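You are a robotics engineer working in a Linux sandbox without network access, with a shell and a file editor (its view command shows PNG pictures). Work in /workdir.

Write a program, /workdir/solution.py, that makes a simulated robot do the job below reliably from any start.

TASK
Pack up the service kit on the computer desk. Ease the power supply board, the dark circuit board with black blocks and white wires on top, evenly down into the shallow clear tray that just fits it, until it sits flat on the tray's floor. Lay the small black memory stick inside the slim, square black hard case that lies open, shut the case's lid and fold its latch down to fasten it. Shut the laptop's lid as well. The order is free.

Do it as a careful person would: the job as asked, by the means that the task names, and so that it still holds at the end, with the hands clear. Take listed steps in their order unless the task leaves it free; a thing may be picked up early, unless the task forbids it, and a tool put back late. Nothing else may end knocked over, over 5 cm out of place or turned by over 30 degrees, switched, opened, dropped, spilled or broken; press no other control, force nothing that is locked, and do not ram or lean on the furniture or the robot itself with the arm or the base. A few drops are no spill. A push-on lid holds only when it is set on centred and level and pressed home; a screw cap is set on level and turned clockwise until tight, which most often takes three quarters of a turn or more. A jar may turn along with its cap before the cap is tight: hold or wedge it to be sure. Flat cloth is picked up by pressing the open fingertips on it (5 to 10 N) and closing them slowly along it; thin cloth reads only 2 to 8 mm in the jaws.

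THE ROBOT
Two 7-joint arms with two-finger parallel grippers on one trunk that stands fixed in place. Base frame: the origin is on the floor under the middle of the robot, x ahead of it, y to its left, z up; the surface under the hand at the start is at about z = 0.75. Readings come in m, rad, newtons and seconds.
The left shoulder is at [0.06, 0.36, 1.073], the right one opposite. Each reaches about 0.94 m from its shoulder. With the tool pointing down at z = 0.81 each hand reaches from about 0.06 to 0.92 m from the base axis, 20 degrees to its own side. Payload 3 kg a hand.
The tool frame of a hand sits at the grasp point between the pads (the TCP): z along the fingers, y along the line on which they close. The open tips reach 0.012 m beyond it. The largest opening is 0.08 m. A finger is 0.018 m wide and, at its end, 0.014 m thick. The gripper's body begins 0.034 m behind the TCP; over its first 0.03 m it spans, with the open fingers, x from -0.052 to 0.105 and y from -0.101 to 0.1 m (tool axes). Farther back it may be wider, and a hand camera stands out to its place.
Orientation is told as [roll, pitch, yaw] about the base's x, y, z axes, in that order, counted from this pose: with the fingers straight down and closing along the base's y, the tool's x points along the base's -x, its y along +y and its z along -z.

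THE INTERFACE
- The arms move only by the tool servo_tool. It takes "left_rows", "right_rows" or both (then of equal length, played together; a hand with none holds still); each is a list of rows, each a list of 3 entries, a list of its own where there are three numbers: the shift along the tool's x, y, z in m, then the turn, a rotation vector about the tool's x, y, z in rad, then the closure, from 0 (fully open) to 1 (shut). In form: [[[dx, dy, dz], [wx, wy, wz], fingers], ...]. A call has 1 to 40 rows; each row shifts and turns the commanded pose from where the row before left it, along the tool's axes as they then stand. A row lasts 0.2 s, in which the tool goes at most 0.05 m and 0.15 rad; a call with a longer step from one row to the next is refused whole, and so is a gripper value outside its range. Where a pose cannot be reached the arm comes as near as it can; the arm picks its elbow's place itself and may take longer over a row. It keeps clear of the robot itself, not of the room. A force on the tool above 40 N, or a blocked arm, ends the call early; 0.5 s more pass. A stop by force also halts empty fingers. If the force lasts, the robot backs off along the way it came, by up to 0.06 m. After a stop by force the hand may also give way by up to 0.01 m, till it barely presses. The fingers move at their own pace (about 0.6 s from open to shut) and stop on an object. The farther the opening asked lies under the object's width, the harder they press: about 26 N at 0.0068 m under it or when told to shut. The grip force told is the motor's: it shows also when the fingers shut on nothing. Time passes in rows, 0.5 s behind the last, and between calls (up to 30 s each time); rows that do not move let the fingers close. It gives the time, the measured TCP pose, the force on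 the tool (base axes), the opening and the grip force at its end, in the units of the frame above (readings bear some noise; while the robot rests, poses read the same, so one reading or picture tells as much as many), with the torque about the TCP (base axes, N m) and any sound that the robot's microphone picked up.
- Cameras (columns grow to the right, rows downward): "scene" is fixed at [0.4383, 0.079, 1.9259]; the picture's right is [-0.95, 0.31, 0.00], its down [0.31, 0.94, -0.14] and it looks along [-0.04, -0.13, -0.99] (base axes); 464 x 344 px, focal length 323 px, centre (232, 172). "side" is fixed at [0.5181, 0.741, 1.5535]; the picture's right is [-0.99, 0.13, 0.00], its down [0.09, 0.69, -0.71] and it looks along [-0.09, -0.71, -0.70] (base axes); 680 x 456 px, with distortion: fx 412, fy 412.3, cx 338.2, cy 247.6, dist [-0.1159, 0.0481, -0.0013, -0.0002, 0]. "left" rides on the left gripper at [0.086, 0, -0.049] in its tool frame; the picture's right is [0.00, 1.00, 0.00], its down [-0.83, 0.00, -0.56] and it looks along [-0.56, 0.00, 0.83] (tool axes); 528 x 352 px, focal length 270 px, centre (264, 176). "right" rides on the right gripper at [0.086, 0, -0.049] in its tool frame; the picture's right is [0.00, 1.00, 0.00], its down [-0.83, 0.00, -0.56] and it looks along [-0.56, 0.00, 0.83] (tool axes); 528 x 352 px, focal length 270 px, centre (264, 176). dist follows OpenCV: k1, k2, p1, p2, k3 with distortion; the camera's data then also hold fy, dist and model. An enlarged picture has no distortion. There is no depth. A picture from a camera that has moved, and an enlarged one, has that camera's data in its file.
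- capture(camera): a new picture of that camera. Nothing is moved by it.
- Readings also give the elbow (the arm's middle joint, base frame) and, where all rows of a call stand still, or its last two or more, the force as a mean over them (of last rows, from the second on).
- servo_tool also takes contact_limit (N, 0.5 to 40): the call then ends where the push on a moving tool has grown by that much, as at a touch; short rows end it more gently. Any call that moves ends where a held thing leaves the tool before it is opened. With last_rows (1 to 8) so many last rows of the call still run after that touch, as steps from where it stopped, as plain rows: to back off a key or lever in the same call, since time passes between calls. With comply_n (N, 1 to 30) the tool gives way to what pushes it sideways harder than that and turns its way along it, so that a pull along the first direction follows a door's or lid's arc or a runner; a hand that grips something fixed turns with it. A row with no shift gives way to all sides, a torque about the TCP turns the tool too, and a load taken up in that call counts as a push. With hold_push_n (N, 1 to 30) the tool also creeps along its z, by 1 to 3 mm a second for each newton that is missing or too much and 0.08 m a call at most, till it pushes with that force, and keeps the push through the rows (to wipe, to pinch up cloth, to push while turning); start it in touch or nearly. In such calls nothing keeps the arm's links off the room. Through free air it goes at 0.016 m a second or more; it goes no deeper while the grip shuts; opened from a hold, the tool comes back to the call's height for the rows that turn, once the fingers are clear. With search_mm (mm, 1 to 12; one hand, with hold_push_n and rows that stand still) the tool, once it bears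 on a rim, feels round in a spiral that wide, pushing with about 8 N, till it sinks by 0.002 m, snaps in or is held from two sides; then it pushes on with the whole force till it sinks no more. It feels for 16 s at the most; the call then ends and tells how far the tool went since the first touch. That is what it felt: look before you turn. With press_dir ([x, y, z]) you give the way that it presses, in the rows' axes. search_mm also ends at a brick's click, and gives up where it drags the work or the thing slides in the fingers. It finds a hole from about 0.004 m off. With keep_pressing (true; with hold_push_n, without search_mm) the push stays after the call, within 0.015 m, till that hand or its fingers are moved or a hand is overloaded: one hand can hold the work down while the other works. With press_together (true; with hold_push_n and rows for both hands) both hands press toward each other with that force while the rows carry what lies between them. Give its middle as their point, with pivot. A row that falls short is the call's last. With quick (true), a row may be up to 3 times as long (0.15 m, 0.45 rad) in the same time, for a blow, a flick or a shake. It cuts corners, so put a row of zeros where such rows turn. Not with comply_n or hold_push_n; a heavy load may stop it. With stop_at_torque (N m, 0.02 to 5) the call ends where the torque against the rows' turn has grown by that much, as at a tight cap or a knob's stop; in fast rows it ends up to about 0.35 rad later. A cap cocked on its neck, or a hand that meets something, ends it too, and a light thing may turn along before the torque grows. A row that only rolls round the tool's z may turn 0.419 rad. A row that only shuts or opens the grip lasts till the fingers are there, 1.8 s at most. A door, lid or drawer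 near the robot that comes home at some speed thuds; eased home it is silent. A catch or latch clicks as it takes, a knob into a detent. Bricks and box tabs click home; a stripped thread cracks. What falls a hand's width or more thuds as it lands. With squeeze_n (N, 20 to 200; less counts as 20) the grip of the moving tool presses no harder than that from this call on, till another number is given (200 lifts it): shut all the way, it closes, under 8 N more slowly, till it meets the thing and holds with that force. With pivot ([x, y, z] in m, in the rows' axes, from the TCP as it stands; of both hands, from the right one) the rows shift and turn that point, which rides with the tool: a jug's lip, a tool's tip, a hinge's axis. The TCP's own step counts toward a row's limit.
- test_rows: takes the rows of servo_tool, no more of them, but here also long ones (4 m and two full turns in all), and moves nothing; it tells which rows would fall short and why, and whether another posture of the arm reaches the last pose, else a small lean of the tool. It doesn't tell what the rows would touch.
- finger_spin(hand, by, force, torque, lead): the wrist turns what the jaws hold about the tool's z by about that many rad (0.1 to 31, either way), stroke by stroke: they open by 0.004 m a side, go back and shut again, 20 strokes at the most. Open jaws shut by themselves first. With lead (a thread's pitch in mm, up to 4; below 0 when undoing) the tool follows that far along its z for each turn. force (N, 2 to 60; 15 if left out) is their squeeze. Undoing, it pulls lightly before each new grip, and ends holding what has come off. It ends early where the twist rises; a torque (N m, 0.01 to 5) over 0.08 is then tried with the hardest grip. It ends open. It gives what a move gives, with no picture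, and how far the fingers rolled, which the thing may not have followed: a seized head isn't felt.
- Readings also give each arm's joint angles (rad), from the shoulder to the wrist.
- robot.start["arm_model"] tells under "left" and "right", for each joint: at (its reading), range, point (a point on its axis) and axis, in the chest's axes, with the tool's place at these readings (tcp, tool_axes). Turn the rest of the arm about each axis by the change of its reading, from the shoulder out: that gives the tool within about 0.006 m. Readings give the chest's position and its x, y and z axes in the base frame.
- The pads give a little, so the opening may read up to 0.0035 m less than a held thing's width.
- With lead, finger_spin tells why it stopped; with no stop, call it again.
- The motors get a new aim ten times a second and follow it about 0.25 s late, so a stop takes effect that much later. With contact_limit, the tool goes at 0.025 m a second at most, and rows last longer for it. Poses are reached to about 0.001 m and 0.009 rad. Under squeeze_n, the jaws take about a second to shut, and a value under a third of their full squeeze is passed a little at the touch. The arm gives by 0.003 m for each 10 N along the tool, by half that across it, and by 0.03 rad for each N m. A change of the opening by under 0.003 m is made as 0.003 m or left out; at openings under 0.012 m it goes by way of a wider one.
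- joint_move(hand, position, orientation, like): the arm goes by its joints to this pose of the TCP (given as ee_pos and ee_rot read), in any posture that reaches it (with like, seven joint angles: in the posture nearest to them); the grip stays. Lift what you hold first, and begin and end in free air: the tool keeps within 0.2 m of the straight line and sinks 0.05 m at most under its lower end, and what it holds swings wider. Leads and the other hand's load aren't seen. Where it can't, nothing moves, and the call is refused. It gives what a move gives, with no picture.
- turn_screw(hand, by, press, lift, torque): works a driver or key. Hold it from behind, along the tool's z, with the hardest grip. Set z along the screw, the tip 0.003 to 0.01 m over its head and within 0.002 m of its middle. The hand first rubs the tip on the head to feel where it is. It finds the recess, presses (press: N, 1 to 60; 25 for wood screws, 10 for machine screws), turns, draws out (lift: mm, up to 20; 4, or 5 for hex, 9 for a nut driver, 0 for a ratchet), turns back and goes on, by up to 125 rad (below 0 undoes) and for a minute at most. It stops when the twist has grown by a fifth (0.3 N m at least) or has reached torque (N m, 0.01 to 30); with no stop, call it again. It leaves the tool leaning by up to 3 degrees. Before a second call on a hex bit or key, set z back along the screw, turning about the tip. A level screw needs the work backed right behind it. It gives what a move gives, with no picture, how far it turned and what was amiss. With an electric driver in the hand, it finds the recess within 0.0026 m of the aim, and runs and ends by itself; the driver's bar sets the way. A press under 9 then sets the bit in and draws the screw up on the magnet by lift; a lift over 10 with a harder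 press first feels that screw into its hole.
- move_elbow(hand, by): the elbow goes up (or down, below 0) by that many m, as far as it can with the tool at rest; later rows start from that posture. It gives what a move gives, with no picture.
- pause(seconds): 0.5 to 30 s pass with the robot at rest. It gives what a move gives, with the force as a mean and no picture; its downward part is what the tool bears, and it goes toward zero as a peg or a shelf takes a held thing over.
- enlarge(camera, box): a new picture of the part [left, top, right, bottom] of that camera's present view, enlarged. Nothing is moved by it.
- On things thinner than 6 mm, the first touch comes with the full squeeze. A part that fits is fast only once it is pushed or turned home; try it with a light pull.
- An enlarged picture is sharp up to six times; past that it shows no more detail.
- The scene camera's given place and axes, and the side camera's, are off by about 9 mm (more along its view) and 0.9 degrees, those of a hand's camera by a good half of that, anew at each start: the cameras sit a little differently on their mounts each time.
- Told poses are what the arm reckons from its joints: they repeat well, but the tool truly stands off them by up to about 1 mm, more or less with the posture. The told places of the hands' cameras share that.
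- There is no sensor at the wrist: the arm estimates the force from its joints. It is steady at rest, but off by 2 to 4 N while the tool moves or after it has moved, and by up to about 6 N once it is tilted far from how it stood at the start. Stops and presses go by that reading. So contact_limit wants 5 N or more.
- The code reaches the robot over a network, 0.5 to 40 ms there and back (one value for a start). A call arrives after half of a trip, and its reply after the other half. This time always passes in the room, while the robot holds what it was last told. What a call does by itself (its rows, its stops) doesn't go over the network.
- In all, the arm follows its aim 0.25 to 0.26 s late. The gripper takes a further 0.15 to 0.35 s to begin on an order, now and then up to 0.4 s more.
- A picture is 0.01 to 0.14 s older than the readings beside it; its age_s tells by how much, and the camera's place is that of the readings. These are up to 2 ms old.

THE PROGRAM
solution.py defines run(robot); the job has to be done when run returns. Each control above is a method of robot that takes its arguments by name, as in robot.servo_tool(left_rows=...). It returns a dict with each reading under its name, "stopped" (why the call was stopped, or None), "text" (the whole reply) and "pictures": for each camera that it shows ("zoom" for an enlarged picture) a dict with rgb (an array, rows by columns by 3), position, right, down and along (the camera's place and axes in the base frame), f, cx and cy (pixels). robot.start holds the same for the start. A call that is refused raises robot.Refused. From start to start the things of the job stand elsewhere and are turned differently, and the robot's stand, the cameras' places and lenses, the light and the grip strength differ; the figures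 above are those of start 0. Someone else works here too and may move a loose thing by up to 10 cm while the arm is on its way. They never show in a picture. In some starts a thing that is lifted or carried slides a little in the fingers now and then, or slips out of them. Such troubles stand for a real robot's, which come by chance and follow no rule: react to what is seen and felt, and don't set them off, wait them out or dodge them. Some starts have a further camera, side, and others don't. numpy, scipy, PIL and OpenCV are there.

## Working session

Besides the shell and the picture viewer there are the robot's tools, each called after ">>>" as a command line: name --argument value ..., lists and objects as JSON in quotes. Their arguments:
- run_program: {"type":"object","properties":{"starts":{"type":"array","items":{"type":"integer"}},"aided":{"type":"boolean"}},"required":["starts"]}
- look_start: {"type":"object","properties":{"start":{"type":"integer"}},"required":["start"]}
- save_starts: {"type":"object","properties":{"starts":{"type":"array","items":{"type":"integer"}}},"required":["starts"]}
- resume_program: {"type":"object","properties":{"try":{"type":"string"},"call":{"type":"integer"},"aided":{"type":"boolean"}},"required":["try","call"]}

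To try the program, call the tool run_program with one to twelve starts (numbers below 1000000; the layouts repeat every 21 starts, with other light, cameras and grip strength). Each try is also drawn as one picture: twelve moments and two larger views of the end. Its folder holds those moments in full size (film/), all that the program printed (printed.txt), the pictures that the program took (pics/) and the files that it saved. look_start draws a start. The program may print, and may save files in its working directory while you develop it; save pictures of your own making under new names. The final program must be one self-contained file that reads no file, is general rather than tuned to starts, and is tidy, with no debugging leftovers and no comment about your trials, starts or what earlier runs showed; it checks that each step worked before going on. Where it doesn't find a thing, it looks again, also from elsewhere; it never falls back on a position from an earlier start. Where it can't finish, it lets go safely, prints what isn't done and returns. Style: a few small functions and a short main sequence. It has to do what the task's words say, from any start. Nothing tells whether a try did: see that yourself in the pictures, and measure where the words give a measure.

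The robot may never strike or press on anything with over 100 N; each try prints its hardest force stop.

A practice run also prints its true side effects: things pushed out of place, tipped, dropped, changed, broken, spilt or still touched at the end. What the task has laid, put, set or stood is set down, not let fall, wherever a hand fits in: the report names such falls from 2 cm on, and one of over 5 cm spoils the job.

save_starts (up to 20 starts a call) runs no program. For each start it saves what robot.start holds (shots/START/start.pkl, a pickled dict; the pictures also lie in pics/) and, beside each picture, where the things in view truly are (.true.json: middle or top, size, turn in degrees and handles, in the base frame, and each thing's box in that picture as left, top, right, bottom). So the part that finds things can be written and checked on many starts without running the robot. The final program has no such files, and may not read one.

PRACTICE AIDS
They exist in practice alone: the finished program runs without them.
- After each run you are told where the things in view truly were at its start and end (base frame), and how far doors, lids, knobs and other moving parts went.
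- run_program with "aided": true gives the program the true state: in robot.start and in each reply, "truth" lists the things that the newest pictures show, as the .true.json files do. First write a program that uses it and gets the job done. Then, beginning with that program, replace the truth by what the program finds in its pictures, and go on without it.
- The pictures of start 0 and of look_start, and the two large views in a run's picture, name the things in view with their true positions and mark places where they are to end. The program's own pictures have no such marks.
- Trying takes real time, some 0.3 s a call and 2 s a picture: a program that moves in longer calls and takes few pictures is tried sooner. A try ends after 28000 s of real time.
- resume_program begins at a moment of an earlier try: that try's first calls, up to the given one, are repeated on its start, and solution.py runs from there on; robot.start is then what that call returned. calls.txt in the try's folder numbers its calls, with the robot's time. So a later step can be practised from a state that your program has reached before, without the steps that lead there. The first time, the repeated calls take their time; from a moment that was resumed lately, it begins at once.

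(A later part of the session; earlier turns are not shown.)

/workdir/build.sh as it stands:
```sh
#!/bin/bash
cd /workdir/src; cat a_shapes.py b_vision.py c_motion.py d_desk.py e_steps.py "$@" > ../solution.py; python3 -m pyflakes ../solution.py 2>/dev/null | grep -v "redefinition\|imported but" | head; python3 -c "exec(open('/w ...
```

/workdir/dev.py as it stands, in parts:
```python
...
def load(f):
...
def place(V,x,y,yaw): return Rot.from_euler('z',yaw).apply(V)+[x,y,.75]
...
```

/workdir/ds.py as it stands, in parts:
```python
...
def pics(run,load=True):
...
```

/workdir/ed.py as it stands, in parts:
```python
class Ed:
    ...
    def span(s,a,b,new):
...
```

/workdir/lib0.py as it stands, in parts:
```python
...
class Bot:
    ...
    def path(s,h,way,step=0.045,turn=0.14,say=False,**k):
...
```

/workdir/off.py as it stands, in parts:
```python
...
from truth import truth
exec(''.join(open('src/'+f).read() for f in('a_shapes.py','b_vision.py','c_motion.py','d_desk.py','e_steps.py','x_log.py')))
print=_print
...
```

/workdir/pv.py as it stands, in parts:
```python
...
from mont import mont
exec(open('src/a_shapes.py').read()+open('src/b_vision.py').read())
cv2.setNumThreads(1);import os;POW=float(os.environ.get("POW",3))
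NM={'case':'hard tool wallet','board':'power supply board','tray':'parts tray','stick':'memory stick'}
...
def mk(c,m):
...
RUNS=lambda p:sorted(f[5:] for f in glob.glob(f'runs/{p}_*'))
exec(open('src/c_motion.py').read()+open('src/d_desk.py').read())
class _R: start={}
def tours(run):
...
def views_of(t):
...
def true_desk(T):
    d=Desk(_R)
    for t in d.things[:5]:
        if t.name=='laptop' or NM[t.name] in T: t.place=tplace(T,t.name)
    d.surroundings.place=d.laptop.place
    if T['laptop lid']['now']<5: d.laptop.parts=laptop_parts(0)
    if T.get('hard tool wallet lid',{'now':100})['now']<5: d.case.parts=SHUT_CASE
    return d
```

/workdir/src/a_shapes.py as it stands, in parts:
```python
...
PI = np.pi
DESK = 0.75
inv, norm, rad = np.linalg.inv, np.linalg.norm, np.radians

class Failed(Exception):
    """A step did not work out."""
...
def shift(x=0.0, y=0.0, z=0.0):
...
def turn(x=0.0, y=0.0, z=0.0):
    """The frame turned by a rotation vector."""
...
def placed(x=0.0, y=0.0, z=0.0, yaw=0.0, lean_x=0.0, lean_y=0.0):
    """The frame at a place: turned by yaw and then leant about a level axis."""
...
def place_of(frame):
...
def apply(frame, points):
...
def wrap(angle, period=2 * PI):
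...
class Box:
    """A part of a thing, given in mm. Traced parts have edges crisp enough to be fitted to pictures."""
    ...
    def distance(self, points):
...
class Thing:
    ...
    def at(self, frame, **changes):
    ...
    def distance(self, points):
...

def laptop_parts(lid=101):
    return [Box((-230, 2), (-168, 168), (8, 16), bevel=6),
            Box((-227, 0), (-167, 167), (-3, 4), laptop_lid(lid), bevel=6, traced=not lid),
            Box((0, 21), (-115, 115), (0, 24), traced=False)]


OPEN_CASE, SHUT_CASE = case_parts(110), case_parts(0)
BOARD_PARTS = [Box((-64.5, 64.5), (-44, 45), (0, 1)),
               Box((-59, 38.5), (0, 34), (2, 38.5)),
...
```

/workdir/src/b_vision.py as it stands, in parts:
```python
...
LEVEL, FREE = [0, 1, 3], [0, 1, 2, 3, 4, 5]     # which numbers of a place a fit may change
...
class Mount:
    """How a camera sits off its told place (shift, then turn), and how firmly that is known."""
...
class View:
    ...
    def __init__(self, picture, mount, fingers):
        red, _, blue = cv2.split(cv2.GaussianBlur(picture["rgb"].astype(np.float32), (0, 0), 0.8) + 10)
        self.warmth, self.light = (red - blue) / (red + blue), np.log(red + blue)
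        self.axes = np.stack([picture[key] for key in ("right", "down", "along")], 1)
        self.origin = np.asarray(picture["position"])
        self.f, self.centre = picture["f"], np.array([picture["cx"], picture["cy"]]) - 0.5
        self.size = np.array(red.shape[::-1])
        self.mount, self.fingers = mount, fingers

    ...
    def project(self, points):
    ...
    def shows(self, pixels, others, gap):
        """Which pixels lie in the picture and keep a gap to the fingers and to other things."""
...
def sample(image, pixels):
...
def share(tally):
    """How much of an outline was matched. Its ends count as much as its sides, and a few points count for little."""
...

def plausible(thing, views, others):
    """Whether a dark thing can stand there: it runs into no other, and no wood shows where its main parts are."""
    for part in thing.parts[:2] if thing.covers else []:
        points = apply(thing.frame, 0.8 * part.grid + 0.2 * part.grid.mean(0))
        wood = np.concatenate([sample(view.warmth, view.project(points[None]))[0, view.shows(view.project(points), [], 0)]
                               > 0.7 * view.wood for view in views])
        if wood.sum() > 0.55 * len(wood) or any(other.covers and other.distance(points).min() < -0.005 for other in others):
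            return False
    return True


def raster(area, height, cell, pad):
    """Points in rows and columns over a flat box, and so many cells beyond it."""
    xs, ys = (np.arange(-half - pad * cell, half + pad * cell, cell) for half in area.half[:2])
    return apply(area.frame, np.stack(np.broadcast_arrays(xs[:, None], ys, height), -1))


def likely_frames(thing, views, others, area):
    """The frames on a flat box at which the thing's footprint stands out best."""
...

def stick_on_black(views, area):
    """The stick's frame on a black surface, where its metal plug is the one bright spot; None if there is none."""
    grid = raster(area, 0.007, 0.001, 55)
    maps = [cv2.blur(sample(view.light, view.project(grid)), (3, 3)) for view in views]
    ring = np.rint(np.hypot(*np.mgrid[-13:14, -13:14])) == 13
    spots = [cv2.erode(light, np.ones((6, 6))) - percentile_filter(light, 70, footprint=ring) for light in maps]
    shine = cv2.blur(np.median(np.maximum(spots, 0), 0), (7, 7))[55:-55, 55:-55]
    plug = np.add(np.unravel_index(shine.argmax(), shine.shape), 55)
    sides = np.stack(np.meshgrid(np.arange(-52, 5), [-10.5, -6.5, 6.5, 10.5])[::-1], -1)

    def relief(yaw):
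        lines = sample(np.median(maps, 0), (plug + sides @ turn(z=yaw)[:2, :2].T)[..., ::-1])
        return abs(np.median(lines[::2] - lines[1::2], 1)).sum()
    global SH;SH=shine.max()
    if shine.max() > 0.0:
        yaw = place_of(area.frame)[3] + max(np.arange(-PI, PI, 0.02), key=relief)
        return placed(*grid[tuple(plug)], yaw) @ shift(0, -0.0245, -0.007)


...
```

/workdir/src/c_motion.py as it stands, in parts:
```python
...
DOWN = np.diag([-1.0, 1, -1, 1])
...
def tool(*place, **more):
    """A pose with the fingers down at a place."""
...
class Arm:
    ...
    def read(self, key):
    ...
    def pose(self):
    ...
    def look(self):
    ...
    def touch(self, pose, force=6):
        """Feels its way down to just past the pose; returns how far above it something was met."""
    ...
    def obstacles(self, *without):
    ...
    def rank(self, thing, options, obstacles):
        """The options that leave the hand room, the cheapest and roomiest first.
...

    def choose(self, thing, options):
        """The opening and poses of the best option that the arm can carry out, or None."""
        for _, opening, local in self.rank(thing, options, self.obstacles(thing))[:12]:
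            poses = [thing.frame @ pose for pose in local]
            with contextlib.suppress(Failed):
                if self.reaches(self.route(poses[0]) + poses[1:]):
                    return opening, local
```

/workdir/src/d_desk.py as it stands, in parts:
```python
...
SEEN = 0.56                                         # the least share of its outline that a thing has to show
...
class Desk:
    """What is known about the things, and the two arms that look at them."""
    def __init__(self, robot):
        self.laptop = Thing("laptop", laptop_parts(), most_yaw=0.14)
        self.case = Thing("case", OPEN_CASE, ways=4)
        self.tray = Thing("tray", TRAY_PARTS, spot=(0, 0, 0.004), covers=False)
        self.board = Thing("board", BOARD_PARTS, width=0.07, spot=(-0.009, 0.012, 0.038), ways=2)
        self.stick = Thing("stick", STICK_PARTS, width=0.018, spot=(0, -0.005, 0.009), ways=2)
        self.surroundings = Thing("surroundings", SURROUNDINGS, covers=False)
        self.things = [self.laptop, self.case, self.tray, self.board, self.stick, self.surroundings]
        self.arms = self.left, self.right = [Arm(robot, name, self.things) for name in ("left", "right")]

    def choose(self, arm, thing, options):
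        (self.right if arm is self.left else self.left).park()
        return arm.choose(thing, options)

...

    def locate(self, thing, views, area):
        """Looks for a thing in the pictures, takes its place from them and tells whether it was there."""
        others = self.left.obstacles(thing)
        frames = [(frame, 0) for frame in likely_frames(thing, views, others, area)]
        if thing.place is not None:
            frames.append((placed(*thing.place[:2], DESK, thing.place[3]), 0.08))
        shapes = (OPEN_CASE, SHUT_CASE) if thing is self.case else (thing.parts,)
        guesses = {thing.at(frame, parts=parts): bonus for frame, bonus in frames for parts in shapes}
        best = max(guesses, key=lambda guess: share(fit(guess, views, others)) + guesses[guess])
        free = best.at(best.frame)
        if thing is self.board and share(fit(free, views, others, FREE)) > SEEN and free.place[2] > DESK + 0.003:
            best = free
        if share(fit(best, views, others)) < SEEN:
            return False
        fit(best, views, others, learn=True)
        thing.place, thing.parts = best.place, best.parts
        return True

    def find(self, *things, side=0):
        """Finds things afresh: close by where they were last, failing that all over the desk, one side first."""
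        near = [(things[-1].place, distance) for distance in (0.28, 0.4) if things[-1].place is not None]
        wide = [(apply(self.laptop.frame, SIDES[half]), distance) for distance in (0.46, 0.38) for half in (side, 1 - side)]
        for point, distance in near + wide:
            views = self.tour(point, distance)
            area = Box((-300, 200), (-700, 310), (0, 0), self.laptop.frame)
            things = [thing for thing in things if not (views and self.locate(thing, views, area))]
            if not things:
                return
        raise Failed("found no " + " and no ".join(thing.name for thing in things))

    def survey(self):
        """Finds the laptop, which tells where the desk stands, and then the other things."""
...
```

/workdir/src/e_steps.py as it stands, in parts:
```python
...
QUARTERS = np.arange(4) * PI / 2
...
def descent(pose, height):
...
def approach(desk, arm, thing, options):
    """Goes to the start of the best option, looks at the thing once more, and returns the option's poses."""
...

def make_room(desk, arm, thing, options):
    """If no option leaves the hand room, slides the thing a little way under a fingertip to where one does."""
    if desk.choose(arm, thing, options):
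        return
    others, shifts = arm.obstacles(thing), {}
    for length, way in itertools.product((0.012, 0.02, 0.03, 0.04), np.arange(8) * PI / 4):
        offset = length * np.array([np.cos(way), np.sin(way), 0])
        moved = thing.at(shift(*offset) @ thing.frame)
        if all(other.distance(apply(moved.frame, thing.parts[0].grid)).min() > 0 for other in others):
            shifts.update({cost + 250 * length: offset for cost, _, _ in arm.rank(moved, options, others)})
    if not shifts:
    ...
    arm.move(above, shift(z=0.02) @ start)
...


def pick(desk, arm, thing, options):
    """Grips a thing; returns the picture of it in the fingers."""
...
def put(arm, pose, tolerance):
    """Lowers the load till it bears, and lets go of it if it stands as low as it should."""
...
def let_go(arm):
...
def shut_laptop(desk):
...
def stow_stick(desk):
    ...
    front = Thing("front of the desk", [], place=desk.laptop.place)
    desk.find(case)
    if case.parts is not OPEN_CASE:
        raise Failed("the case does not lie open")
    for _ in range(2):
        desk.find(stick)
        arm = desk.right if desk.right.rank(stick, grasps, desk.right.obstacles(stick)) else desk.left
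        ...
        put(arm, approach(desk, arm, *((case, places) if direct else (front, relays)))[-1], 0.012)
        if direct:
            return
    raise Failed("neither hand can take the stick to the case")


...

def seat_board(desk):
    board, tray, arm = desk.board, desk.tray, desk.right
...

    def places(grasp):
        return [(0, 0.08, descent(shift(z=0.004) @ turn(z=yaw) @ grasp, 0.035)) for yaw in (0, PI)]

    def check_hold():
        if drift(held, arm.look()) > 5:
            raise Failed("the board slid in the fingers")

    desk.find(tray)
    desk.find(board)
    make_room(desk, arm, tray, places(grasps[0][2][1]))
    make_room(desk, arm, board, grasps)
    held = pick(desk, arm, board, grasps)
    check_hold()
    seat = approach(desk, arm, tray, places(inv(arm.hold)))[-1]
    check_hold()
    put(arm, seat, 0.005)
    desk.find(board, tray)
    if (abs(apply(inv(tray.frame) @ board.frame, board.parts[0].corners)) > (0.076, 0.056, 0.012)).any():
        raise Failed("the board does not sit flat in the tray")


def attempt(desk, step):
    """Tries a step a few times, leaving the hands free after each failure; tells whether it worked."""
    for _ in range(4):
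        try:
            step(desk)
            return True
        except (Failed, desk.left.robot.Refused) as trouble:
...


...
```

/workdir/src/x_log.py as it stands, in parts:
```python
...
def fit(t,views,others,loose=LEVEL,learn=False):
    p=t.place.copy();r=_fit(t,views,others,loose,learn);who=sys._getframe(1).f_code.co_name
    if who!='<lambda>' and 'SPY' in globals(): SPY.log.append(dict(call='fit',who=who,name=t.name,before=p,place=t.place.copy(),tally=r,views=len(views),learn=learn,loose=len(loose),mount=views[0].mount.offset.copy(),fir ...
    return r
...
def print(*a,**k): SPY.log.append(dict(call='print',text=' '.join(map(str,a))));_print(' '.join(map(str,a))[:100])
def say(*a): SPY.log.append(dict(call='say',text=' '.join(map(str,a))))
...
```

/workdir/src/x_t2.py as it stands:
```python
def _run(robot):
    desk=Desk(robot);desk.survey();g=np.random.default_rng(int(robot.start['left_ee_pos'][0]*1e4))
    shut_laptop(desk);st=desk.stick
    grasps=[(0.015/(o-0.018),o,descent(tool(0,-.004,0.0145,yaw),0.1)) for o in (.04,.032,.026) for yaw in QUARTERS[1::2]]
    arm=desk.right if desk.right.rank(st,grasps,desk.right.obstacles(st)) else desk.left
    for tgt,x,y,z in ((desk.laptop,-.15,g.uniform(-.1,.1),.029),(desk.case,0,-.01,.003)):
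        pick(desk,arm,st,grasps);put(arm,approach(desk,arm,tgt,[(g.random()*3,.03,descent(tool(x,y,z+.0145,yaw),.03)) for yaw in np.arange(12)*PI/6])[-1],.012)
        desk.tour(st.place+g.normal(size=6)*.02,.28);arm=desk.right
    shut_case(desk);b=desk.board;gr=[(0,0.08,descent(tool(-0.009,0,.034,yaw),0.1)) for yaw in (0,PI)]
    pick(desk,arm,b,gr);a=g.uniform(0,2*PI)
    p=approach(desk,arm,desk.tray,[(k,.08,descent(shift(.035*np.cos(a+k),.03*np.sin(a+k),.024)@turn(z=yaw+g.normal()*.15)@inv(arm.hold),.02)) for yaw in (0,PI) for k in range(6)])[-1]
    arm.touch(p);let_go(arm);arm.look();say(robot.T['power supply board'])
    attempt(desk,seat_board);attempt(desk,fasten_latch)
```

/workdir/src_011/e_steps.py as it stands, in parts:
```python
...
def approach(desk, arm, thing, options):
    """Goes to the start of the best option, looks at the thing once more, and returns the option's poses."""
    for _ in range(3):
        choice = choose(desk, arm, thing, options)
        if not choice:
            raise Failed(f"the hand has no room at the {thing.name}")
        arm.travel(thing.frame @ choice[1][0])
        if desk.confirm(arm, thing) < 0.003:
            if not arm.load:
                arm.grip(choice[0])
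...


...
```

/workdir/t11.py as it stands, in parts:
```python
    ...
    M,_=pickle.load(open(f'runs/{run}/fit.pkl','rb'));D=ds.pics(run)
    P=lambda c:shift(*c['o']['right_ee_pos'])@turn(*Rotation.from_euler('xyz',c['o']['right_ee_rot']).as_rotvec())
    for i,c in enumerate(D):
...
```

```bash
cd /workdir && cat > t15.py <<'E'
exec(open('pv.py').read())
D=[]
for run in RUNS('011')+RUNS('014'):
    P=[c for c in ds.pics(run) if 'seat_board' in c['tag'] and abs(c['o']['right_width']-.07)<.004]
    for c in P:
        v=mk(c,Mount());o=c['o'];pose=shift(*o['right_ee_pos'])@turn(*Rotation.from_euler('xyz',o['right_ee_rot']).as_rotvec())@DOWN
        d=true_desk(c['T'])
        if pose[2,3]<DESK+.04: first=v;hold=inv(pose)@d.board.frame
        else: D.append((d.board.at(pose@hold),first,v))
for k,b in((3,1),(8,1),(8,3),(20,3)):
    out=[];q=[]
    for thing,first,second in D:
        pixels = np.stack(np.meshgrid(*map(np.arange, second.size)), -1)[40:-40, 40:-40]
        own = ~second.shows(pixels, [thing], 0) & second.shows(pixels, [], 0)
        A,B=[np.tanh(k*np.hypot(*np.gradient(cv2.blur(v.light,(b,b))))) for v in(first,second)]
        l=cv2.matchTemplate(B,A[40:-40,40:-40],cv2.TM_CCOEFF_NORMED,mask=own.astype(np.uint8))
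        r=norm(np.subtract(cv2.minMaxLoc(l)[3],40));out.append(round(float(r)));near=np.hypot(*np.mgrid[-40:41,-40:41])<=5;q.append(round(float(l[near].max()/l[~near].max()),1))
    print(k,b,*out);print('   ',*q)
E
python3 t15.py
```

```text
3 1 0 3 0 0 0 0 10 0 0 0 1 0 0 40 39 0 0 0 0 0 0 17 18 23 0 0 0 2 3 0 0 0 0 0 0 0 1 0 0 0 0 0 0 0 0 0 42 0 0 0 0 0 0 0 0 0 0 0 0 0 0 0 0 0
    1.5 1.2 2.0 1.8 1.5 1.5 0.8 1.5 1.4 1.4 1.4 1.8 1.7 0.8 0.9 1.9 1.4 1.6 1.5 1.7 1.5 0.9 0.8 0.8 1.7 1.6 1.6 1.3 1.2 1.4 1.4 2.3 2.1 2.1 1.9 1.6 1.4 1.9 1.6 1.5 1.9 1.9 1.9 2.0 2.0 2.0 0.8 1.9 1.9 2.0 1.9 1.9 1.7 1.6 1.7 1.6 2.4 2.4 1.7 1.6 2.2 2.0 1.8 1.8
8 1 0 2 0 1 0 0 9 0 0 0 1 0 0 40 39 0 0 0 0 0 0 17 17 34 0 0 0 2 3 0 0 0 0 0 0 0 1 0 0 0 0 0 0 0 0 0 35 0 0 0 0 0 0 0 0 1 0 0 0 0 0 0 0 0
    1.5 1.2 1.8 1.6 1.5 1.5 0.8 1.5 1.3 1.4 1.3 1.7 1.6 0.8 0.9 1.7 1.3 1.5 1.4 1.5 1.4 1.0 0.9 0.8 1.6 1.4 1.5 1.3 1.2 1.4 1.3 2.3 1.6 1.8 1.6 1.4 1.3 1.7 1.6 1.4 1.7 1.7 1.8 1.7 1.8 1.8 0.8 1.7 1.7 1.7 1.8 1.7 1.6 1.5 1.6 1.5 2.0 1.9 1.5 1.4 1.9 1.8 1.7 1.6
8 3 0 2 0 0 0 0 9 0 1 0 1 0 0 40 39 0 0 0 0 0 0 17 27 34 0 0 0 2 3 0 1 0 1 0 0 0 1 0 0 0 0 0 0 0 0 0 9 0 0 0 0 0 0 0 0 1 0 0 0 0 0 0 0 0
    1.4 1.2 1.6 1.4 1.4 1.4 0.8 1.3 1.2 1.3 1.3 1.5 1.4 0.9 0.9 1.6 1.3 1.4 1.3 1.5 1.3 0.9 0.8 0.8 1.5 1.3 1.4 1.2 1.2 1.3 1.2 1.9 1.4 1.7 1.5 1.4 1.2 1.6 1.4 1.3 1.8 1.9 1.9 1.9 1.9 1.9 0.9 1.8 1.8 1.9 1.8 1.7 1.4 1.4 1.5 1.4 1.9 1.7 1.4 1.3 1.8 1.8 1.5 1.5
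20 3 0 3 0 1 0 0 9 0 1 0 1 0 0 12 9 0 0 0 0 0 0 12 9 34 0 0 0 2 3 0 0 0 1 0 0 0 1 0 0 0 0 0 0 0 0 0 30 0 0 0 0 0 0 0 0 1 0 1 0 0 0 0 0 0
    1.4 1.1 1.5 1.4 1.4 1.4 0.9 1.3 1.3 1.4 1.2 1.5 1.4 0.9 0.9 1.5 1.2 1.4 1.3 1.4 1.2 0.9 0.9 0.7 1.5 1.3 1.4 1.2 1.2 1.3 1.2 1.8 1.3 1.6 1.3 1.3 1.2 1.4 1.4 1.3 1.6 1.6 1.6 1.6 1.6 1.6 0.8 1.6 1.6 1.6 1.6 1.5 1.4 1.4 1.5 1.4 1.6 1.4 1.3 1.3 1.6 1.5 1.4 1.3
```

```bash
cd /workdir && cat > /tmp/e.py <<'E'
import sys;sys.path.insert(0,'/workdir')
from ed import Ed
with Ed('a_shapes.py') as e:
    e("def laptop_parts(lid=101):","def laptop_parts(lid):")
    e("BOARD_PARTS = [","OPEN_LAPTOP, SHUT_LAPTOP = laptop_parts(101), laptop_parts(0)\nBOARD_PARTS = [")
with Ed('b_vision.py') as e:
    e("        self.axes = np.stack","        self.wood = np.percentile(self.warmth, 92)\n        self.axes = np.stack")
    e("0.7 * view.wood","0.6 * view.wood")
    e.span('def stick_on_black(',None,'''def locate_plug(stick, views, area):
    """Looks for the stick on a black surface, where its plug is the one bright spot; tells whether it is there."""
    grid = raster(area, 0.007, 0.001, 55)
    maps = [cv2.blur(sample(view.light, view.project(grid)), (3, 3)) for view in views]
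    ring = np.rint(np.hypot(*np.mgrid[-13:14, -13:14])) == 13
    spots = [cv2.erode(light, np.ones((6, 6))) - percentile_filter(light, 70, footprint=ring) for light in maps]
    shine = cv2.blur(np.median(np.maximum(spots, 0), 0), (7, 7))[55:-55, 55:-55]
    plug = np.add(np.unravel_index(shine.argmax(), shine.shape), 55)
    light, sides = np.median(maps, 0), np.stack(np.meshgrid([-10.5, -6.5, 6.5, 10.5], np.arange(-52, 5)), -1)

    def contrast(yaw):
        lines = sample(light, (plug + sides @ turn(z=yaw)[:2, :2].T)[..., ::-1])
        return abs(np.median(lines[:, ::2] - lines[:, 1::2], 0)).sum()

    if shine.max() < 0.25:
        return False
    yaw = place_of(area.frame)[3] + max(np.arange(-PI, PI, 0.02), key=contrast)
    stick.place = place_of(placed(*grid[tuple(plug)], yaw) @ shift(0, -0.0245, -0.007))
    return True


def drift(thing, first, second):
    """By how many pixels a held thing has shifted between two pictures; its place is that in the second one."""
    pixels = np.stack(np.meshgrid(*map(np.arange, second.size)), -1)[40:-40, 40:-40]
    own = second.shows(pixels, [], 0) & ~second.shows(pixels, [thing], 0)
    before, after = (np.tanh(5 * np.hypot(*np.gradient(view.light))) for view in (first, second))
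    likeness = cv2.matchTemplate(after, before[40:-40, 40:-40], cv2.TM_CCOEFF_NORMED, mask=own.astype(np.uint8))
    return norm(np.subtract(cv2.minMaxLoc(likeness)[3], 40))
''')
with Ed('c_motion.py') as e:
    e("def choose(self, thing, options):","def choose(self, thing, options, *without):")
    e("self.obstacles(thing))[:12]","self.obstacles(thing, *without))[:12]")
with Ed('d_desk.py') as e:
    e("laptop_parts()","OPEN_LAPTOP")
    e("def choose(self, arm, thing, options):","def choose(self, arm, thing, options, *without):")
    e("arm.choose(thing, options)","arm.choose(thing, options, *without)")
    e.span("        others = self.left.obstacles(thing)\n","    def find(",'''        others = self.left.obstacles(thing, self.tray)

        def score(guess, loose=LEVEL):
            return share(fit(guess, views, others, loose)) * plausible(guess, views, others)

        frames = [(frame, 0) for frame in likely_frames(thing, views, others, area)]
        if thing.place is not None:
            frames.append((placed(*thing.place[:2], DESK, thing.place[3]), 0.1))
        shapes = (OPEN_CASE, SHUT_CASE) if thing is self.case else (thing.parts,)
        guesses = [(thing.at(frame, parts=parts), bonus - 0.4 * (parts is not thing.parts))
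                   for frame, bonus in frames for parts in shapes]
        scores = {guess: score(guess) + bonus for guess, bonus in guesses}
        if thing is self.board:
            leaning = [guess.at(shift(z=0.01) @ guess.frame) for guess in sorted(scores, key=scores.get)[-2:]]
            scores.update({guess: score(guess, FREE) - 0.1 for guess in leaning})
        best = max(scores, key=scores.get)
        if scores[best] < SEEN:
            return thing is self.stick and self.laptop.parts is SHUT_LAPTOP and locate_plug(
                thing, views, Box((-227, 0), (-167, 167), (30.5, 30.5), self.laptop.frame))
        fit(best, views, others, learn=True)
        thing.place, thing.parts = best.place, best.parts
        return True

''')
    e('''failing that all over the desk, one side first."""''','''else all over the desk. Returns the last pictures."""''')
    e("            if not things:\n                return\n","            if not things:\n                return views\n")
with Ed('e_steps.py') as e:
    e("laptop_parts(0)","SHUT_LAPTOP")
    e("def make_room(desk, arm, thing, options):","def make_room(desk, arm, thing, options, *without):")
    e("    if desk.choose(arm, thing, options):\n        return\n    others, shifts = arm.obstacles(thing), {}","    if desk.choose(arm, thing, options, *without):\n        return\n    others, shifts = arm.obstacles(thing, *without), {}")
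    e(".min() > 0 for other in others):",".min() > 0 for other in arm.obstacles(thing)):")
    e.span("    desk.find(case)\n    if case.parts is not OPEN","        desk.find(stick)",'''    for _ in range(3):
        views = desk.find(case)
        if case.parts is not OPEN_CASE:
            raise Failed("the case does not lie open")
        if locate_plug(stick, views, Box((-60, 60), (-58, 62), (3, 3), case.frame)):
            return
''')
    e('''        if direct:
            return
    raise Failed("neither hand can take the stick to the case")''','''    raise Failed("the stick is not seen in the case")''')
    e.span("    def check_hold():","def attempt(",'''    def check_hold():
        if drift(board, held, arm.look()) > 6:
            raise Failed("the board slid in the fingers")

    def seated():
        return (abs(apply(inv(tray.frame) @ board.frame, board.parts[0].corners)) < (0.077, 0.057, 0.017)).all()

    desk.find(tray)
    desk.find(board)
    if seated():
        return
    make_room(desk, arm, tray, places(grasps[0][2][1]), board)
    make_room(desk, arm, board, grasps)
    held = pick(desk, arm, board, grasps)
    check_hold()
    seat = approach(desk, arm, tray, places(inv(arm.hold)))[-1]
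    check_hold()
    put(arm, seat, 0.005)
    desk.find(board, tray)
    if not seated():
        raise Failed("the board does not sit flat in the tray")


''')
with Ed('x_log.py') as e:
    e("if who!='<lambda>' and","if who!='score' and")
open('/workdir/src/x_t2.py','w').write('''def _run(robot):
    desk=Desk(robot);desk.survey();g=np.random.default_rng(int(robot.start['left_ee_pos'][0]*1e4))
    shut_laptop(desk);st=desk.stick
    grasps=[(0.015/(o-0.018),o,descent(tool(0,-.004,0.0145,yaw),0.1)) for o in (.04,.032,.026) for yaw in QUARTERS[1::2]]
    arm=desk.right if desk.right.rank(st,grasps,desk.right.obstacles(st)) else desk.left
    pick(desk,arm,st,grasps);put(arm,approach(desk,arm,desk.laptop,[(g.random()*3,.03,descent(tool(-.15,g.uniform(-.1,.1),.0435,yaw),.03)) for yaw in np.arange(12)*PI/6])[-1],.012)
    st.place[:2]+=g.normal(size=2)*.03
    attempt(desk,stow_stick);attempt(desk,shut_case);arm=desk.right;b=desk.board;gr=[(0,0.08,descent(tool(-0.009,0,.034,yaw),0.1)) for yaw in (0,PI)]
    pick(desk,arm,b,gr);a=g.uniform(0,2*PI)
    p=approach(desk,arm,desk.tray,[(k,.08,descent(shift(.035*np.cos(a+k),.03*np.sin(a+k),.024)@turn(z=yaw+g.normal()*.15)@inv(arm.hold),.02)) for yaw in (0,PI) for k in range(6)])[-1]
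    arm.touch(p);let_go(arm);arm.look();say(robot.T['power supply board'])
    attempt(desk,seat_board);attempt(desk,fasten_latch)
''')
E
python3 /tmp/e.py; sed -i 's/laptop_parts(0)/SHUT_LAPTOP/' pv.py
cat > bench.py <<'E'
# replays locate on the logged tours, without the last known place; lists bad results, and false finds when the true thing is masked
exec(open('pv.py').read())
_fit=fit
def fit(t,v,o,loose=LEVEL,learn=False):
    r=_fit(t,v,o,loose,learn)
    if learn: global SC;SC=sys._getframe(1).f_locals['scores']
    return r
def one(run):
    out=[]
    for k,t in enumerate(tours(run)[:int(sys.argv[2])]):
        for f in [f for f in t['fits'] if f['learn']]:
            T=f['T'];d=true_desk(T);th=getattr(d,f['name']);true=th.place.copy();parts=th.parts
            if th.name=='laptop' or (sys.argv[3:] and th.name not in sys.argv[3]): continue
            name=th.name+'S'*(th.parts is SHUT_CASE)+'In'*bool(th.name in('board','tray') and d.board.place is not None and d.board.place[2]>DESK+.002)
            for x in d.things:
                if x.name not in f['others']: x.place=None
            V=views_of(t);ok=d.locate(th,V,Box((-300,200),(-700,310),(0,0),d.laptop.frame))
            if not ok or 'SC' not in globals(): out.append((name,run[9:]+f'/{k}',0,0,99,'missed'));continue
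            def wrong(g): e=g.place-true;return norm(e[:2])>.012 or (th.name!='stick' and abs(wrap(e[3],PI if th.name=='tray' else 2*PI))>.2) or g.parts is not parts
            out.append((name,run[9:]+f'/{k}',max([s for g,s in SC.items() if not wrong(g)]+[0]),max([s for g,s in SC.items() if wrong(g)]+[0]),norm((th.place-true)[:2])*1e3,'wrong' if wrong(th) else 'lean %.0f %.2f'%((th.place[2]-true[2])*1e3,norm(th.place[4:])) if norm(th.place[4:])>1e-4 else ''))
    return out
R=sum(Pool(2).map(one,sum((RUNS(a) for a in sys.argv[1].split(',')),[]),1),[])
for n in sorted({r[0] for r in R}):
    Q=[r for r in R if r[0]==n];a=min(Q,key=lambda r:r[2] or 9);b=max(Q,key=lambda r:r[3]);c=min(Q,key=lambda r:(r[2] or 9)-r[3])
    print(f'{n:8}{len(Q):3} true min {a[2]:.2f}({a[1]}) false {b[3]:.2f}({b[1]}) margin {c[2]-c[3]:.2f}({c[1]})',[(r[1],r[5]) for r in Q if r[5]])
E
./build.sh x_log.py x_t2.py; time python3 bench.py 014 12
```

```text
959 ../solution.py
board    28 true min 0.74(19/7) false 0.76(5/1) margin 0.13(5/1) [('19/7', 'lean 2 0.00')]
boardIn  11 true min 0.58(2/7) false 0.57(2/7) margin 0.01(2/7) [('19/8', 'lean 2 0.03'), ('34/10', 'missed'), ('39/9', 'missed'), ('39/11', 'missed'), ('52/9', 'missed'), ('6/11', 'lean -0 0.02'), ('7/8', 'missed'), ('9/7', 'missed')]
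case     41 true min 0.59(19/2) false 0.85(19/2) margin -0.26(19/2) [('19/2', 'wrong')]
caseS     8 true min 0.88(8/9) false 0.85(19/9) margin 0.10(19/9) []
stick    35 true min 0.75(7/4) false 0.58(8/0) margin 0.30(9/0) [('34/0', 'missed'), ('39/0', 'missed')]
tray     29 true min 0.68(52/7) false 0.61(7/1) margin 0.14(7/1) []
trayIn   11 true min 0.70(52/9) false 0.54(39/10) margin 0.18(52/9) []
real	4m28.703s
user	8m39.798s
sys	0m2.831s
```

>>> run_program --starts '[108,116,117,123]' --aided true

```text
start 108: the program ran to its end; ended at 104 s after 76 calls; force stops 0; side effects: none; picture: runs/015_start108/film.png
truly, at the start (base frame, m): power supply board middle [0.653, -0.424, 0.774], turned 9.0 degrees; parts tray top [0.78, -0.203, 0.754], turned 40.0 degrees; memory stick middle [0.566, 0.436, 0.754], turned -73.0 degrees; hard tool wallet middle [0.555, -0.171, 0.761], turned -95.0 degrees; hard tool wallet lid middle [0.648, -0.179, 0.834], turned to 110.0 degrees (shut 0.0, open 110.0); hard tool wallet latch middle [0.676, -0.181, 0.905], turned to 80.0 degrees (shut 0.0, open 80.0); laptop lid middle [0.77, 0.15, 0.887], turned to 101.0 degrees (shut 0.0, open 125.0); sheet of notes middle [0.855, 0.181, 1.334], its own corners [[0.791, 0.286, 1.3], [0.791, 0.076, 1.3], [0.932, 0.076, 1.341], [0.932, 0.286, 1.341]], 92% lying open; oil bottle middle [0.89, 0.25, 1.176], turned -90.0 degrees; small glue bottle middle [0.87, 0.322, 1.156], turned -90.0 degrees; black cable pouch middle [0.949, 0.093, 1.178], turned -90.0 degrees; lacquer can middle [0.875, 0.032, 1.449], turned -140.0 degrees; laptop middle [0.644, 0.15, 0.761], turned -90.0 degrees; cream box middle [0.93, 0.11, 0.981], turned -90.0 degrees
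truly, at the end (base frame, m): power supply board middle [0.653, -0.424, 0.774], turned 9.0 degrees; parts tray top [0.78, -0.203, 0.754], turned 40.0 degrees; memory stick middle [0.537, 0.425, 0.754], turned -73.0 degrees; hard tool wallet middle [0.555, -0.171, 0.761], turned -95.0 degrees; hard tool wallet lid middle [0.648, -0.179, 0.834], turned to 110.0 degrees (shut 0.0, open 110.0); hard tool wallet latch middle [0.676, -0.181, 0.905], turned to 80.0 degrees (shut 0.0, open 80.0); laptop lid middle [0.635, 0.15, 0.775], turned to -0.0 degrees (shut 0.0, open 125.0); yellow ruler middle [0.545, 0.378, 0.751], turned -80.0 degrees; short black lead middle [0.558, 0.515, 0.749], turned -90.0 degrees; small white cap middle [0.555, 0.338, 0.757], turned -90.0 degrees; black socket driver middle [0.61, 0.532, 0.744], turned -90.0 degrees; short red screwdriver middle [0.657, 0.488, 0.739], turned 120.0 degrees; grey screwdriver middle [0.563, 0.576, 0.732], turned -30.0 degrees; antistatic bag middle [0.712, 0.397, 0.797], turned -90.0 degrees; black screwdriver middle [0.657, 0.576, 0.749], turned 0.0 degrees; black nut driver middle [0.704, 0.532, 0.754], turned 60.0 degrees
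truly, parts that move: hard tool wallet lid turns from 0 (shut) to 110 (open) degrees: 110 at the start, 110 to 110 on the way, 110 at the end; hard tool wallet latch turns from 0 (shut) to 80 (open) degrees: 80 at the start, 80 to 80 on the way, 80 at the end; laptop lid turns from 0 (shut) to 125 (open) degrees: 101 at the start, -0 to 101 on the way, -0 at the end; laptop power button slides from 0 (shut) to 2 (open) mm: -0 at the start, -0 to 0.2 on the way, 0.2 at the end
CRASH tion.py", line 683, in confirm
    raise Failed(f"the {thing.name} is no longer where it was")

start 116: the program ran to its end; ended at 479 s after 382 calls; force stops 0; side effects: none; picture: runs/015_start116/film.png
truly, at the start (base frame, m): power supply board middle [0.444, -0.507, 0.774], turned -25.0 degrees; parts tray top [0.658, -0.431, 0.754], turned -67.0 degrees; memory stick middle [0.44, 0.368, 0.754], turned 112.0 degrees; hard tool wallet middle [0.452, -0.329, 0.761], turned -136.0 degrees; hard tool wallet lid middle [0.516, -0.396, 0.834], turned to 110.0 degrees (shut 0.0, open 110.0); hard tool wallet latch middle [0.535, -0.416, 0.905], turned to 80.0 degrees (shut 0.0, open 80.0); laptop lid middle [0.67, 0.1, 0.887], turned to 101.0 degrees (shut 0.0, open 125.0); black cable pouch middle [0.848, 0.043, 1.178], turned -90.0 degrees; sheet of notes middle [0.755, 0.131, 1.334], its own corners [[0.691, 0.236, 1.3], [0.691, 0.026, 1.3], [0.832, 0.026, 1.341], [0.832, 0.236, 1.341]], 92% lying open; black box file middle [0.865, -0.065, 1.216], turned -90.0 degrees; oil bottle middle [0.79, 0.2, 1.176], turned -90.0 degrees; small speaker middle [0.86, -0.064, 1.021], turned -90.0 degrees; cream box middle [0.83, 0.06, 0.981], turned -90.0 degrees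; lacquer can middle [0.775, -0.018, 1.449], turned -140.0 degrees; small glue bottle middle [0.77, 0.272, 1.156], turned -90.0 degrees; washer tin middle [0.79, 0.24, 0.976], turned -90.0 degrees
truly, at the end (base frame, m): power supply board middle [0.66, -0.43, 0.778], turned -67.0 degrees; parts tray top [0.658, -0.431, 0.754], turned -67.0 degrees; memory stick middle [0.443, -0.319, 0.758], turned 74.0 degrees; hard tool wallet middle [0.453, -0.329, 0.761], turned -136.0 degrees; hard tool wallet lid middle [0.454, -0.331, 0.776], turned to -0.0 degrees (shut 0.0, open 110.0); hard tool wallet latch middle [0.405, -0.279, 0.768], turned to 0.1 degrees (shut 0.0, open 80.0); laptop lid middle [0.534, 0.1, 0.775], turned to -0.0 degrees (shut 0.0, open 125.0); clear parts tray middle [0.658, -0.431, 0.762], turned -67.0 degrees; laptop middle [0.544, 0.1, 0.761], turned -90.0 degrees; grey screwdriver middle [0.463, 0.526, 0.732], turned -30.0 degrees; yellow ruler middle [0.445, 0.328, 0.751], turned -80.0 degrees; small glue bottle middle [0.77, 0.272, 1.156], turned -90.0 degrees; small white cap middle [0.455, 0.288, 0.757], turned -90.0 degrees; white mains lead hank middle [0.686, 0.42, 0.894], turned -90.0 degrees; black socket driver middle [0.509, 0.482, 0.744], turned -90.0 degrees; short black lead middle [0.458, 0.465, 0.749], turned -90.0 degrees
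truly, parts that move: hard tool wallet lid turns from 0 (shut) to 110 (open) degrees: 110 at the start, -0 to 110 on the way, -0 at the end; hard tool wallet latch turns from 0 (shut) to 80 (open) degrees: 80 at the start, 0.1 to 80 on the way, 0.1 at the end; laptop lid turns from 0 (shut) to 125 (open) degrees: 101 at the start, -0 to 101 on the way, -0 at the end; laptop power button slides from 0 (shut) to 2 (open) mm: -0 at the start, -0 to 0.2 on the way, 0.2 at the end

start 117: the program ran to its end; ended at 700 s after 598 calls; force stops 0; side effects: none; picture: runs/015_start117/film.png
truly, at the start (base frame, m): power supply board middle [0.502, -0.361, 0.774], turned -117.0 degrees; parts tray top [0.704, -0.251, 0.754], turned -103.0 degrees; memory stick middle [0.409, 0.223, 0.754], turned 3.0 degrees; hard tool wallet middle [0.471, -0.162, 0.761], turned 99.0 degrees; hard tool wallet lid middle [0.378, -0.177, 0.834], turned to 110.0 degrees (shut 0.0, open 110.0); hard tool wallet latch middle [0.351, -0.181, 0.905], turned to 80.0 degrees (shut 0.0, open 80.0); laptop lid middle [0.72, 0.15, 0.887], turned to 101.0 degrees (shut 0.0, open 125.0); sheet of notes middle [0.805, 0.181, 1.334], its own corners [[0.741, 0.286, 1.3], [0.741, 0.076, 1.3], [0.882, 0.076, 1.341], [0.882, 0.286, 1.341]], 92% lying open; oil bottle middle [0.84, 0.25, 1.176], turned -90.0 degrees; black cable pouch middle [0.899, 0.093, 1.178], turned -90.0 degrees; small glue bottle middle [0.82, 0.322, 1.156], turned -90.0 degrees; cream box middle [0.88, 0.11, 0.981], turned -90.0 degrees; black box file middle [0.915, -0.015, 1.216], turned -90.0 degrees; washer tin middle [0.84, 0.29, 0.976], turned -90.0 degrees; laptop middle [0.594, 0.15,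 0.761], turned -90.0 degrees; small speaker middle [0.91, -0.014, 1.021], turned -90.0 degrees
truly, at the end (base frame, m): power supply board middle [0.703, -0.251, 0.778], turned -103.0 degrees; parts tray top [0.704, -0.251, 0.754], turned -102.0 degrees; memory stick middle [0.473, -0.162, 0.758], turned 99.0 degrees; hard tool wallet middle [0.469, -0.162, 0.761], turned 99.0 degrees; hard tool wallet lid middle [0.467, -0.162, 0.776], turned to -0.0 degrees (shut 0.0, open 110.0); hard tool wallet latch middle [0.537, -0.151, 0.768], turned to 0.0 degrees (shut 0.0, open 80.0); laptop lid middle [0.585, 0.15, 0.775], turned to -0.0 degrees (shut 0.0, open 125.0); clear parts tray middle [0.704, -0.251, 0.762], turned -102.0 degrees; laptop middle [0.594, 0.15, 0.761], turned -90.0 degrees; small speaker middle [0.91, -0.014, 1.021], turned -90.0 degrees; pen pot middle [0.95, -0.24, 0.799], turned -90.0 degrees; cream box middle [0.88, 0.11, 0.981], turned -90.0 degrees; small white cap middle [0.505, 0.338, 0.757], turned -90.0 degrees; yellow ruler middle [0.495, 0.378, 0.751], turned -80.0 degrees
truly, parts that move: hard tool wallet lid turns from 0 (shut) to 110 (open) degrees: 110 at the start, -0 to 110 on the way, -0 at the end; hard tool wallet latch turns from 0 (shut) to 80 (open) degrees: 80 at the start, 0 to 80 on the way, 0 at the end; laptop lid turns from 0 (shut) to 125 (open) degrees: 101 at the start, -0 to 101 on the way, -0 at the end; laptop power button slides from 0 (shut) to 2 (open) mm: -0 at the start, -0 to 0.2 on the way, 0.2 at the end
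stow_stick: the hand has no room at the stick
seat_board: the hand has no room at the board
seat_board: the hand has no room at the board

start 123: the program ran to its end; ended at 494 s after 397 calls; force stops 0; side effects: none; picture: runs/015_start123/film.png
truly, at the start (base frame, m): power supply board middle [0.514, -0.439, 0.774], turned -81.0 degrees; parts tray top [0.742, -0.438, 0.754], turned -162.0 degrees; memory stick middle [0.524, 0.425, 0.754], turned -66.0 degrees; hard tool wallet middle [0.602, -0.118, 0.761], turned -180.0 degrees; hard tool wallet lid middle [0.602, -0.212, 0.834], turned to 110.0 degrees (shut 0.0, open 110.0); hard tool wallet latch middle [0.602, -0.239, 0.905], turned to 80.0 degrees (shut 0.0, open 80.0); laptop lid middle [0.72, 0.15, 0.887], turned to 101.0 degrees (shut 0.0, open 125.0); oil bottle middle [0.84, 0.25, 1.176], turned -90.0 degrees; sheet of notes middle [0.805, 0.181, 1.334], its own corners [[0.741, 0.286, 1.3], [0.741, 0.076, 1.3], [0.882, 0.076, 1.341], [0.882, 0.286, 1.341]], 92% lying open; small glue bottle middle [0.82, 0.322, 1.156], turned -90.0 degrees; black cable pouch middle [0.899, 0.093, 1.178], turned -90.0 degrees; washer tin middle [0.84, 0.29, 0.976], turned -90.0 degrees; cream box middle [0.88, 0.11, 0.981], turned -90.0 degrees; black box file middle [0.915, -0.015, 1.216], turned -90.0 degrees; small speaker middle [0.91, -0.014, 1.021], turned -90.0 degrees; lacquer can middle [0.825, 0.032, 1.449], turned -140.0 degrees
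truly, at the end (base frame, m): power supply board middle [0.741, -0.436, 0.778], turned -163.0 degrees; parts tray top [0.742, -0.438, 0.754], turned -162.0 degrees; memory stick middle [0.601, -0.106, 0.758], turned 29.0 degrees; hard tool wallet middle [0.602, -0.122, 0.761], turned -180.0 degrees; hard tool wallet lid middle [0.602, -0.124, 0.776], turned to -0.0 degrees (shut 0.0, open 110.0); hard tool wallet latch middle [0.602, -0.053, 0.768], turned to 0.1 degrees (shut 0.0, open 80.0); laptop lid middle [0.585, 0.15, 0.775], turned to -0.0 degrees (shut 0.0, open 125.0); laptop middle [0.594, 0.15, 0.761], turned -90.0 degrees; cream box middle [0.88, 0.11, 0.981], turned -90.0 degrees; small speaker middle [0.91, -0.014, 1.021], turned -90.0 degrees; small white cap middle [0.505, 0.338, 0.757], turned -90.0 degrees; washer tin middle [0.84, 0.29, 0.976], turned -90.0 degrees; pen pot middle [0.95, -0.24, 0.799], turned -90.0 degrees; bolt bag middle [0.89, 0.266, 0.791], turned -90.0 degrees; black cable pouch middle [0.899, 0.093, 1.178], turned -90.0 degrees; antistatic bag middle [0.662, 0.397, 0.797], turned -90.0 degrees
truly, parts that move: hard tool wallet lid turns from 0 (shut) to 110 (open) degrees: 110 at the start, -0 to 110 on the way, -0 at the end; hard tool wallet latch turns from 0 (shut) to 80 (open) degrees: 80 at the start, 0.1 to 80 on the way, 0.1 at the end; laptop lid turns from 0 (shut) to 125 (open) degrees: 101 at the start, -0 to 101 on the way, -0 at the end; laptop power button slides from 0 (shut) to 2 (open) mm: -0 at the start, -0 to 0.2 on the way, 0.2 at the end
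```

```bash
cd /workdir
cat > t12.py <<'E'
exec(open('pv.py').read())
for run in RUNS('015')[1:]:
    for e in pickle.load(open(f'runs/{run}/log.pkl','rb')):
        if e['call'] in('print',): print('  >>',e['text'][:150])
        if e['call']=='fit' and e['learn'] and e['name'] in('board','stick'):
            t=e['T'][NM[e['name']]];print(run[9:],e['name'],'%.2f'%share(e['tally']),'est',apply(placed(*e['place']),[0,0,.024 if e['name']=='board' else .0045]).round(3),np.degrees([e['place'][3],norm(e['place'][4:])]).round(),'true',t['centre'],t['yaw'],t.get('tilt'))
ims=[]
for run,k,n in(('34',0,'stick'),('39',0,'stick'),('19',2,'tray')):
    t=tours('014_start'+run)[k];V=views_of(t);d=true_desk(t['P'][-1]['T']);th=getattr(d,n);fit(th,V,[])
    for part in th.parts[:2]:
        P=apply(th.frame,.8*part.grid+.2*part.grid.mean(0))
        print(run,n,[(round(float(v.wood),2),np.percentile(sample(v.warmth,v.project(P[None])),50).round(2).item()) for v in V])
E
python3 t12.py
```

```text
116 stick 0.75 est [0.439 0.371 0.754] [112.   0.] true [0.44, 0.368, 0.754] 112.0 0
116 board 0.93 est [ 0.445 -0.506  0.774] [-26.   0.] true [0.444, -0.507, 0.774] -25.0 0
116 board 0.84 est [ 0.684 -0.411  0.798] [-71.   1.] true [0.683, -0.412, 0.798] -71.0 0
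116 board 0.76 est [ 0.661 -0.428  0.774] [-68.   0.] true [0.66, -0.43, 0.778] -67.0 0
117 stick 0.83 est [0.407 0.223 0.754] [2. 0.] true [0.409, 0.223, 0.754] 3.0 0
117 board 0.83 est [ 0.502 -0.362  0.774] [-117.    0.] true [0.502, -0.361, 0.774] -117.0 0
117 stick 0.67 est [ 0.701 -0.193  0.754] [-102.    0.] true [0.543, 0.078, 0.783] 90.0 0
  >> stow_stick: the hand has no room at the stick
117 board 0.50 est [ 0.72  -0.222  0.774] [-103.    0.] true [0.71, -0.223, 0.79] -107.0 11
  >> seat_board: the hand has no room at the board
117 board 0.48 est [0.636 0.027 0.774] [-0.  0.] true [0.71, -0.223, 0.79] -107.0 11
  >> seat_board: the hand has no room at the board
117 board 0.84 est [ 0.71  -0.223  0.789] [-107.   10.] true [0.71, -0.223, 0.79] -107.0 11
117 board 0.70 est [ 0.703 -0.252  0.774] [-103.    0.] true [0.703, -0.251, 0.778] -103.0 0
123 stick 0.85 est [0.524 0.429 0.754] [-65.   0.] true [0.524, 0.425, 0.754] -66.0 0
123 board 0.88 est [ 0.514 -0.438  0.774] [-81.   0.] true [0.514, -0.439, 0.774] -81.0 0
123 board 0.86 est [ 0.775 -0.446  0.799] [-175.    1.] true [0.775, -0.447, 0.798] -175.0 0
123 board 0.81 est [ 0.742 -0.434  0.778] [-162.    1.] true [0.741, -0.436, 0.778] -163.0 0
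34 stick [(0.55, 0.44999998807907104), (0.61, 0.3700000047683716), (0.59, 0.4699999988079071), (0.59, 0.23999999463558197)]
34 stick [(0.55, 0.5199999809265137), (0.61, 0.20999999344348907), (0.59, 0.5099999904632568), (0.59, 0.5299999713897705)]
39 stick [(0.53, 0.15000000596046448), (0.6, 0.36000001430511475), (0.59, 0.18000000715255737), (0.58, 0.4000000059604645)]
39 stick [(0.53, 0.14000000059604645), (0.6, 0.5), (0.59, 0.5099999904632568), (0.58, 0.4099999964237213)]
19 tray [(0.61, 0.36000001430511475), (0.61, 0.36000001430511475), (0.62, 0.3400000035762787), (0.62, 0.3700000047683716)]
```

```bash
cd /workdir && cat > /tmp/e.py <<'E'
import sys;sys.path.insert(0,'/workdir')
from ed import Ed
with Ed('b_vision.py') as e:
    e("        self.wood = np.percentile(self.warmth, 92)\n","""        wood = self.warmth > 0.45 * np.percentile(self.warmth, 92)
        self.bare = np.float32(wood & (self.light > np.median(self.light[wood]) - 0.45))
""")
    e.span("def plausible(","def raster(",'''def plausible(thing, views, others):
    """Whether a dark thing can stand there: no large one does, and its large parts hide the desk."""
    for part in (part for part in thing.parts[:2] if part.half.max() > 0.02):
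        points = apply(thing.frame, 0.7 * part.grid + 0.3 * part.grid.mean(0))[None]
        bare = np.concatenate([sample(view.bare, view.project(points))[view.shows(view.project(points), [], 0)]
                               for view in views])
        if bare.sum() > len(bare) / 2:
            return False
    return all(other.distance([*thing.place[:2], DESK + 0.012]) > 0 or other.parts[0].half[0] < 0.02 for other in others)


''')
with Ed('d_desk.py') as e:
    e.span("    def locate(","        best = max(scores",'''    def guesses(self, thing, frames):
        """How the thing may stand, each with what a fit may change and with how much likelier it is than usual."""
        frames = [(frame, 0) for frame in frames]
        if thing.place is not None:
            frames.append((placed(*thing.place[:2], DESK, thing.place[3]), 0.1))
        if thing is self.board and self.tray.place is not None:
            frames += [(self.tray.frame @ placed(z=TRAY_FLOOR, yaw=yaw), 0.15) for yaw in (0, PI)]
        for frame, bonus in frames:
            yield thing.at(frame), LEVEL, bonus
            if thing is self.board:
                yield thing.at(shift(z=0.014) @ frame), FREE, -0.1
            if thing is self.case:
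                yield thing.at(frame, parts=SHUT_CASE if thing.parts is OPEN_CASE else OPEN_CASE), LEVEL, bonus - 0.4

    def locate(self, thing, views, area):
        """Looks for a thing in the pictures, takes its place from them and tells whether it was there."""
        others, scores = self.left.obstacles(thing, self.tray), {}
        for guess, loose, bonus in self.guesses(thing, likely_frames(thing, views, others, area)):
            score = share(fit(guess, views, others, loose)) + bonus
            scores[guess] = score if thing is self.tray or plausible(guess, views, others) else 0
''')
    e("spot=(0, 0, 0.004)","spot=(0, 0, TRAY_FLOOR)")
with Ed('a_shapes.py') as e:
    e("DESK = 0.75\n","DESK, TRAY_FLOOR = 0.75, 0.004\n")
with Ed('e_steps.py') as e:
    e("shift(z=0.004) @ turn(z=yaw) @ grasp","placed(z=TRAY_FLOOR, yaw=yaw) @ grasp")
E
python3 /tmp/e.py; sed -i "s/            for x in d.things:/            for x in [x for x in d.things if x is th or x is not d.tray or k<2]:/" bench.py; time python3 bench.py 014,015 14
```

```text
board    33 true min 0.74(19/7) false 0.76(5/1) margin 0.13(5/1) [('19/7', 'lean 2 0.00')]
boardIn  18 true min 0.74(116/7) false 0.77(116/8) margin 0.07(34/10) [('116/7', 'lean -0 0.01'), ('117/11', 'missed'), ('123/7', 'lean 1 0.02')]
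case     55 true min 0.59(19/2) false 0.80(123/4) margin -0.06(123/2) [('123/2', 'wrong')]
caseS    13 true min 0.88(8/9) false 0.85(19/9) margin 0.10(19/9) []
stick    40 true min 0.75(7/4) false 0.67(117/3) margin 0.14(7/4) [('117/3', 'wrong')]
tray     33 true min 0.68(52/7) false 0.61(7/1) margin 0.14(7/1) []
trayIn   19 true min 0.70(52/9) false 0.57(117/12) margin 0.18(52/9) []
real	6m39.232s
user	12m21.287s
sys	0m2.951s
```

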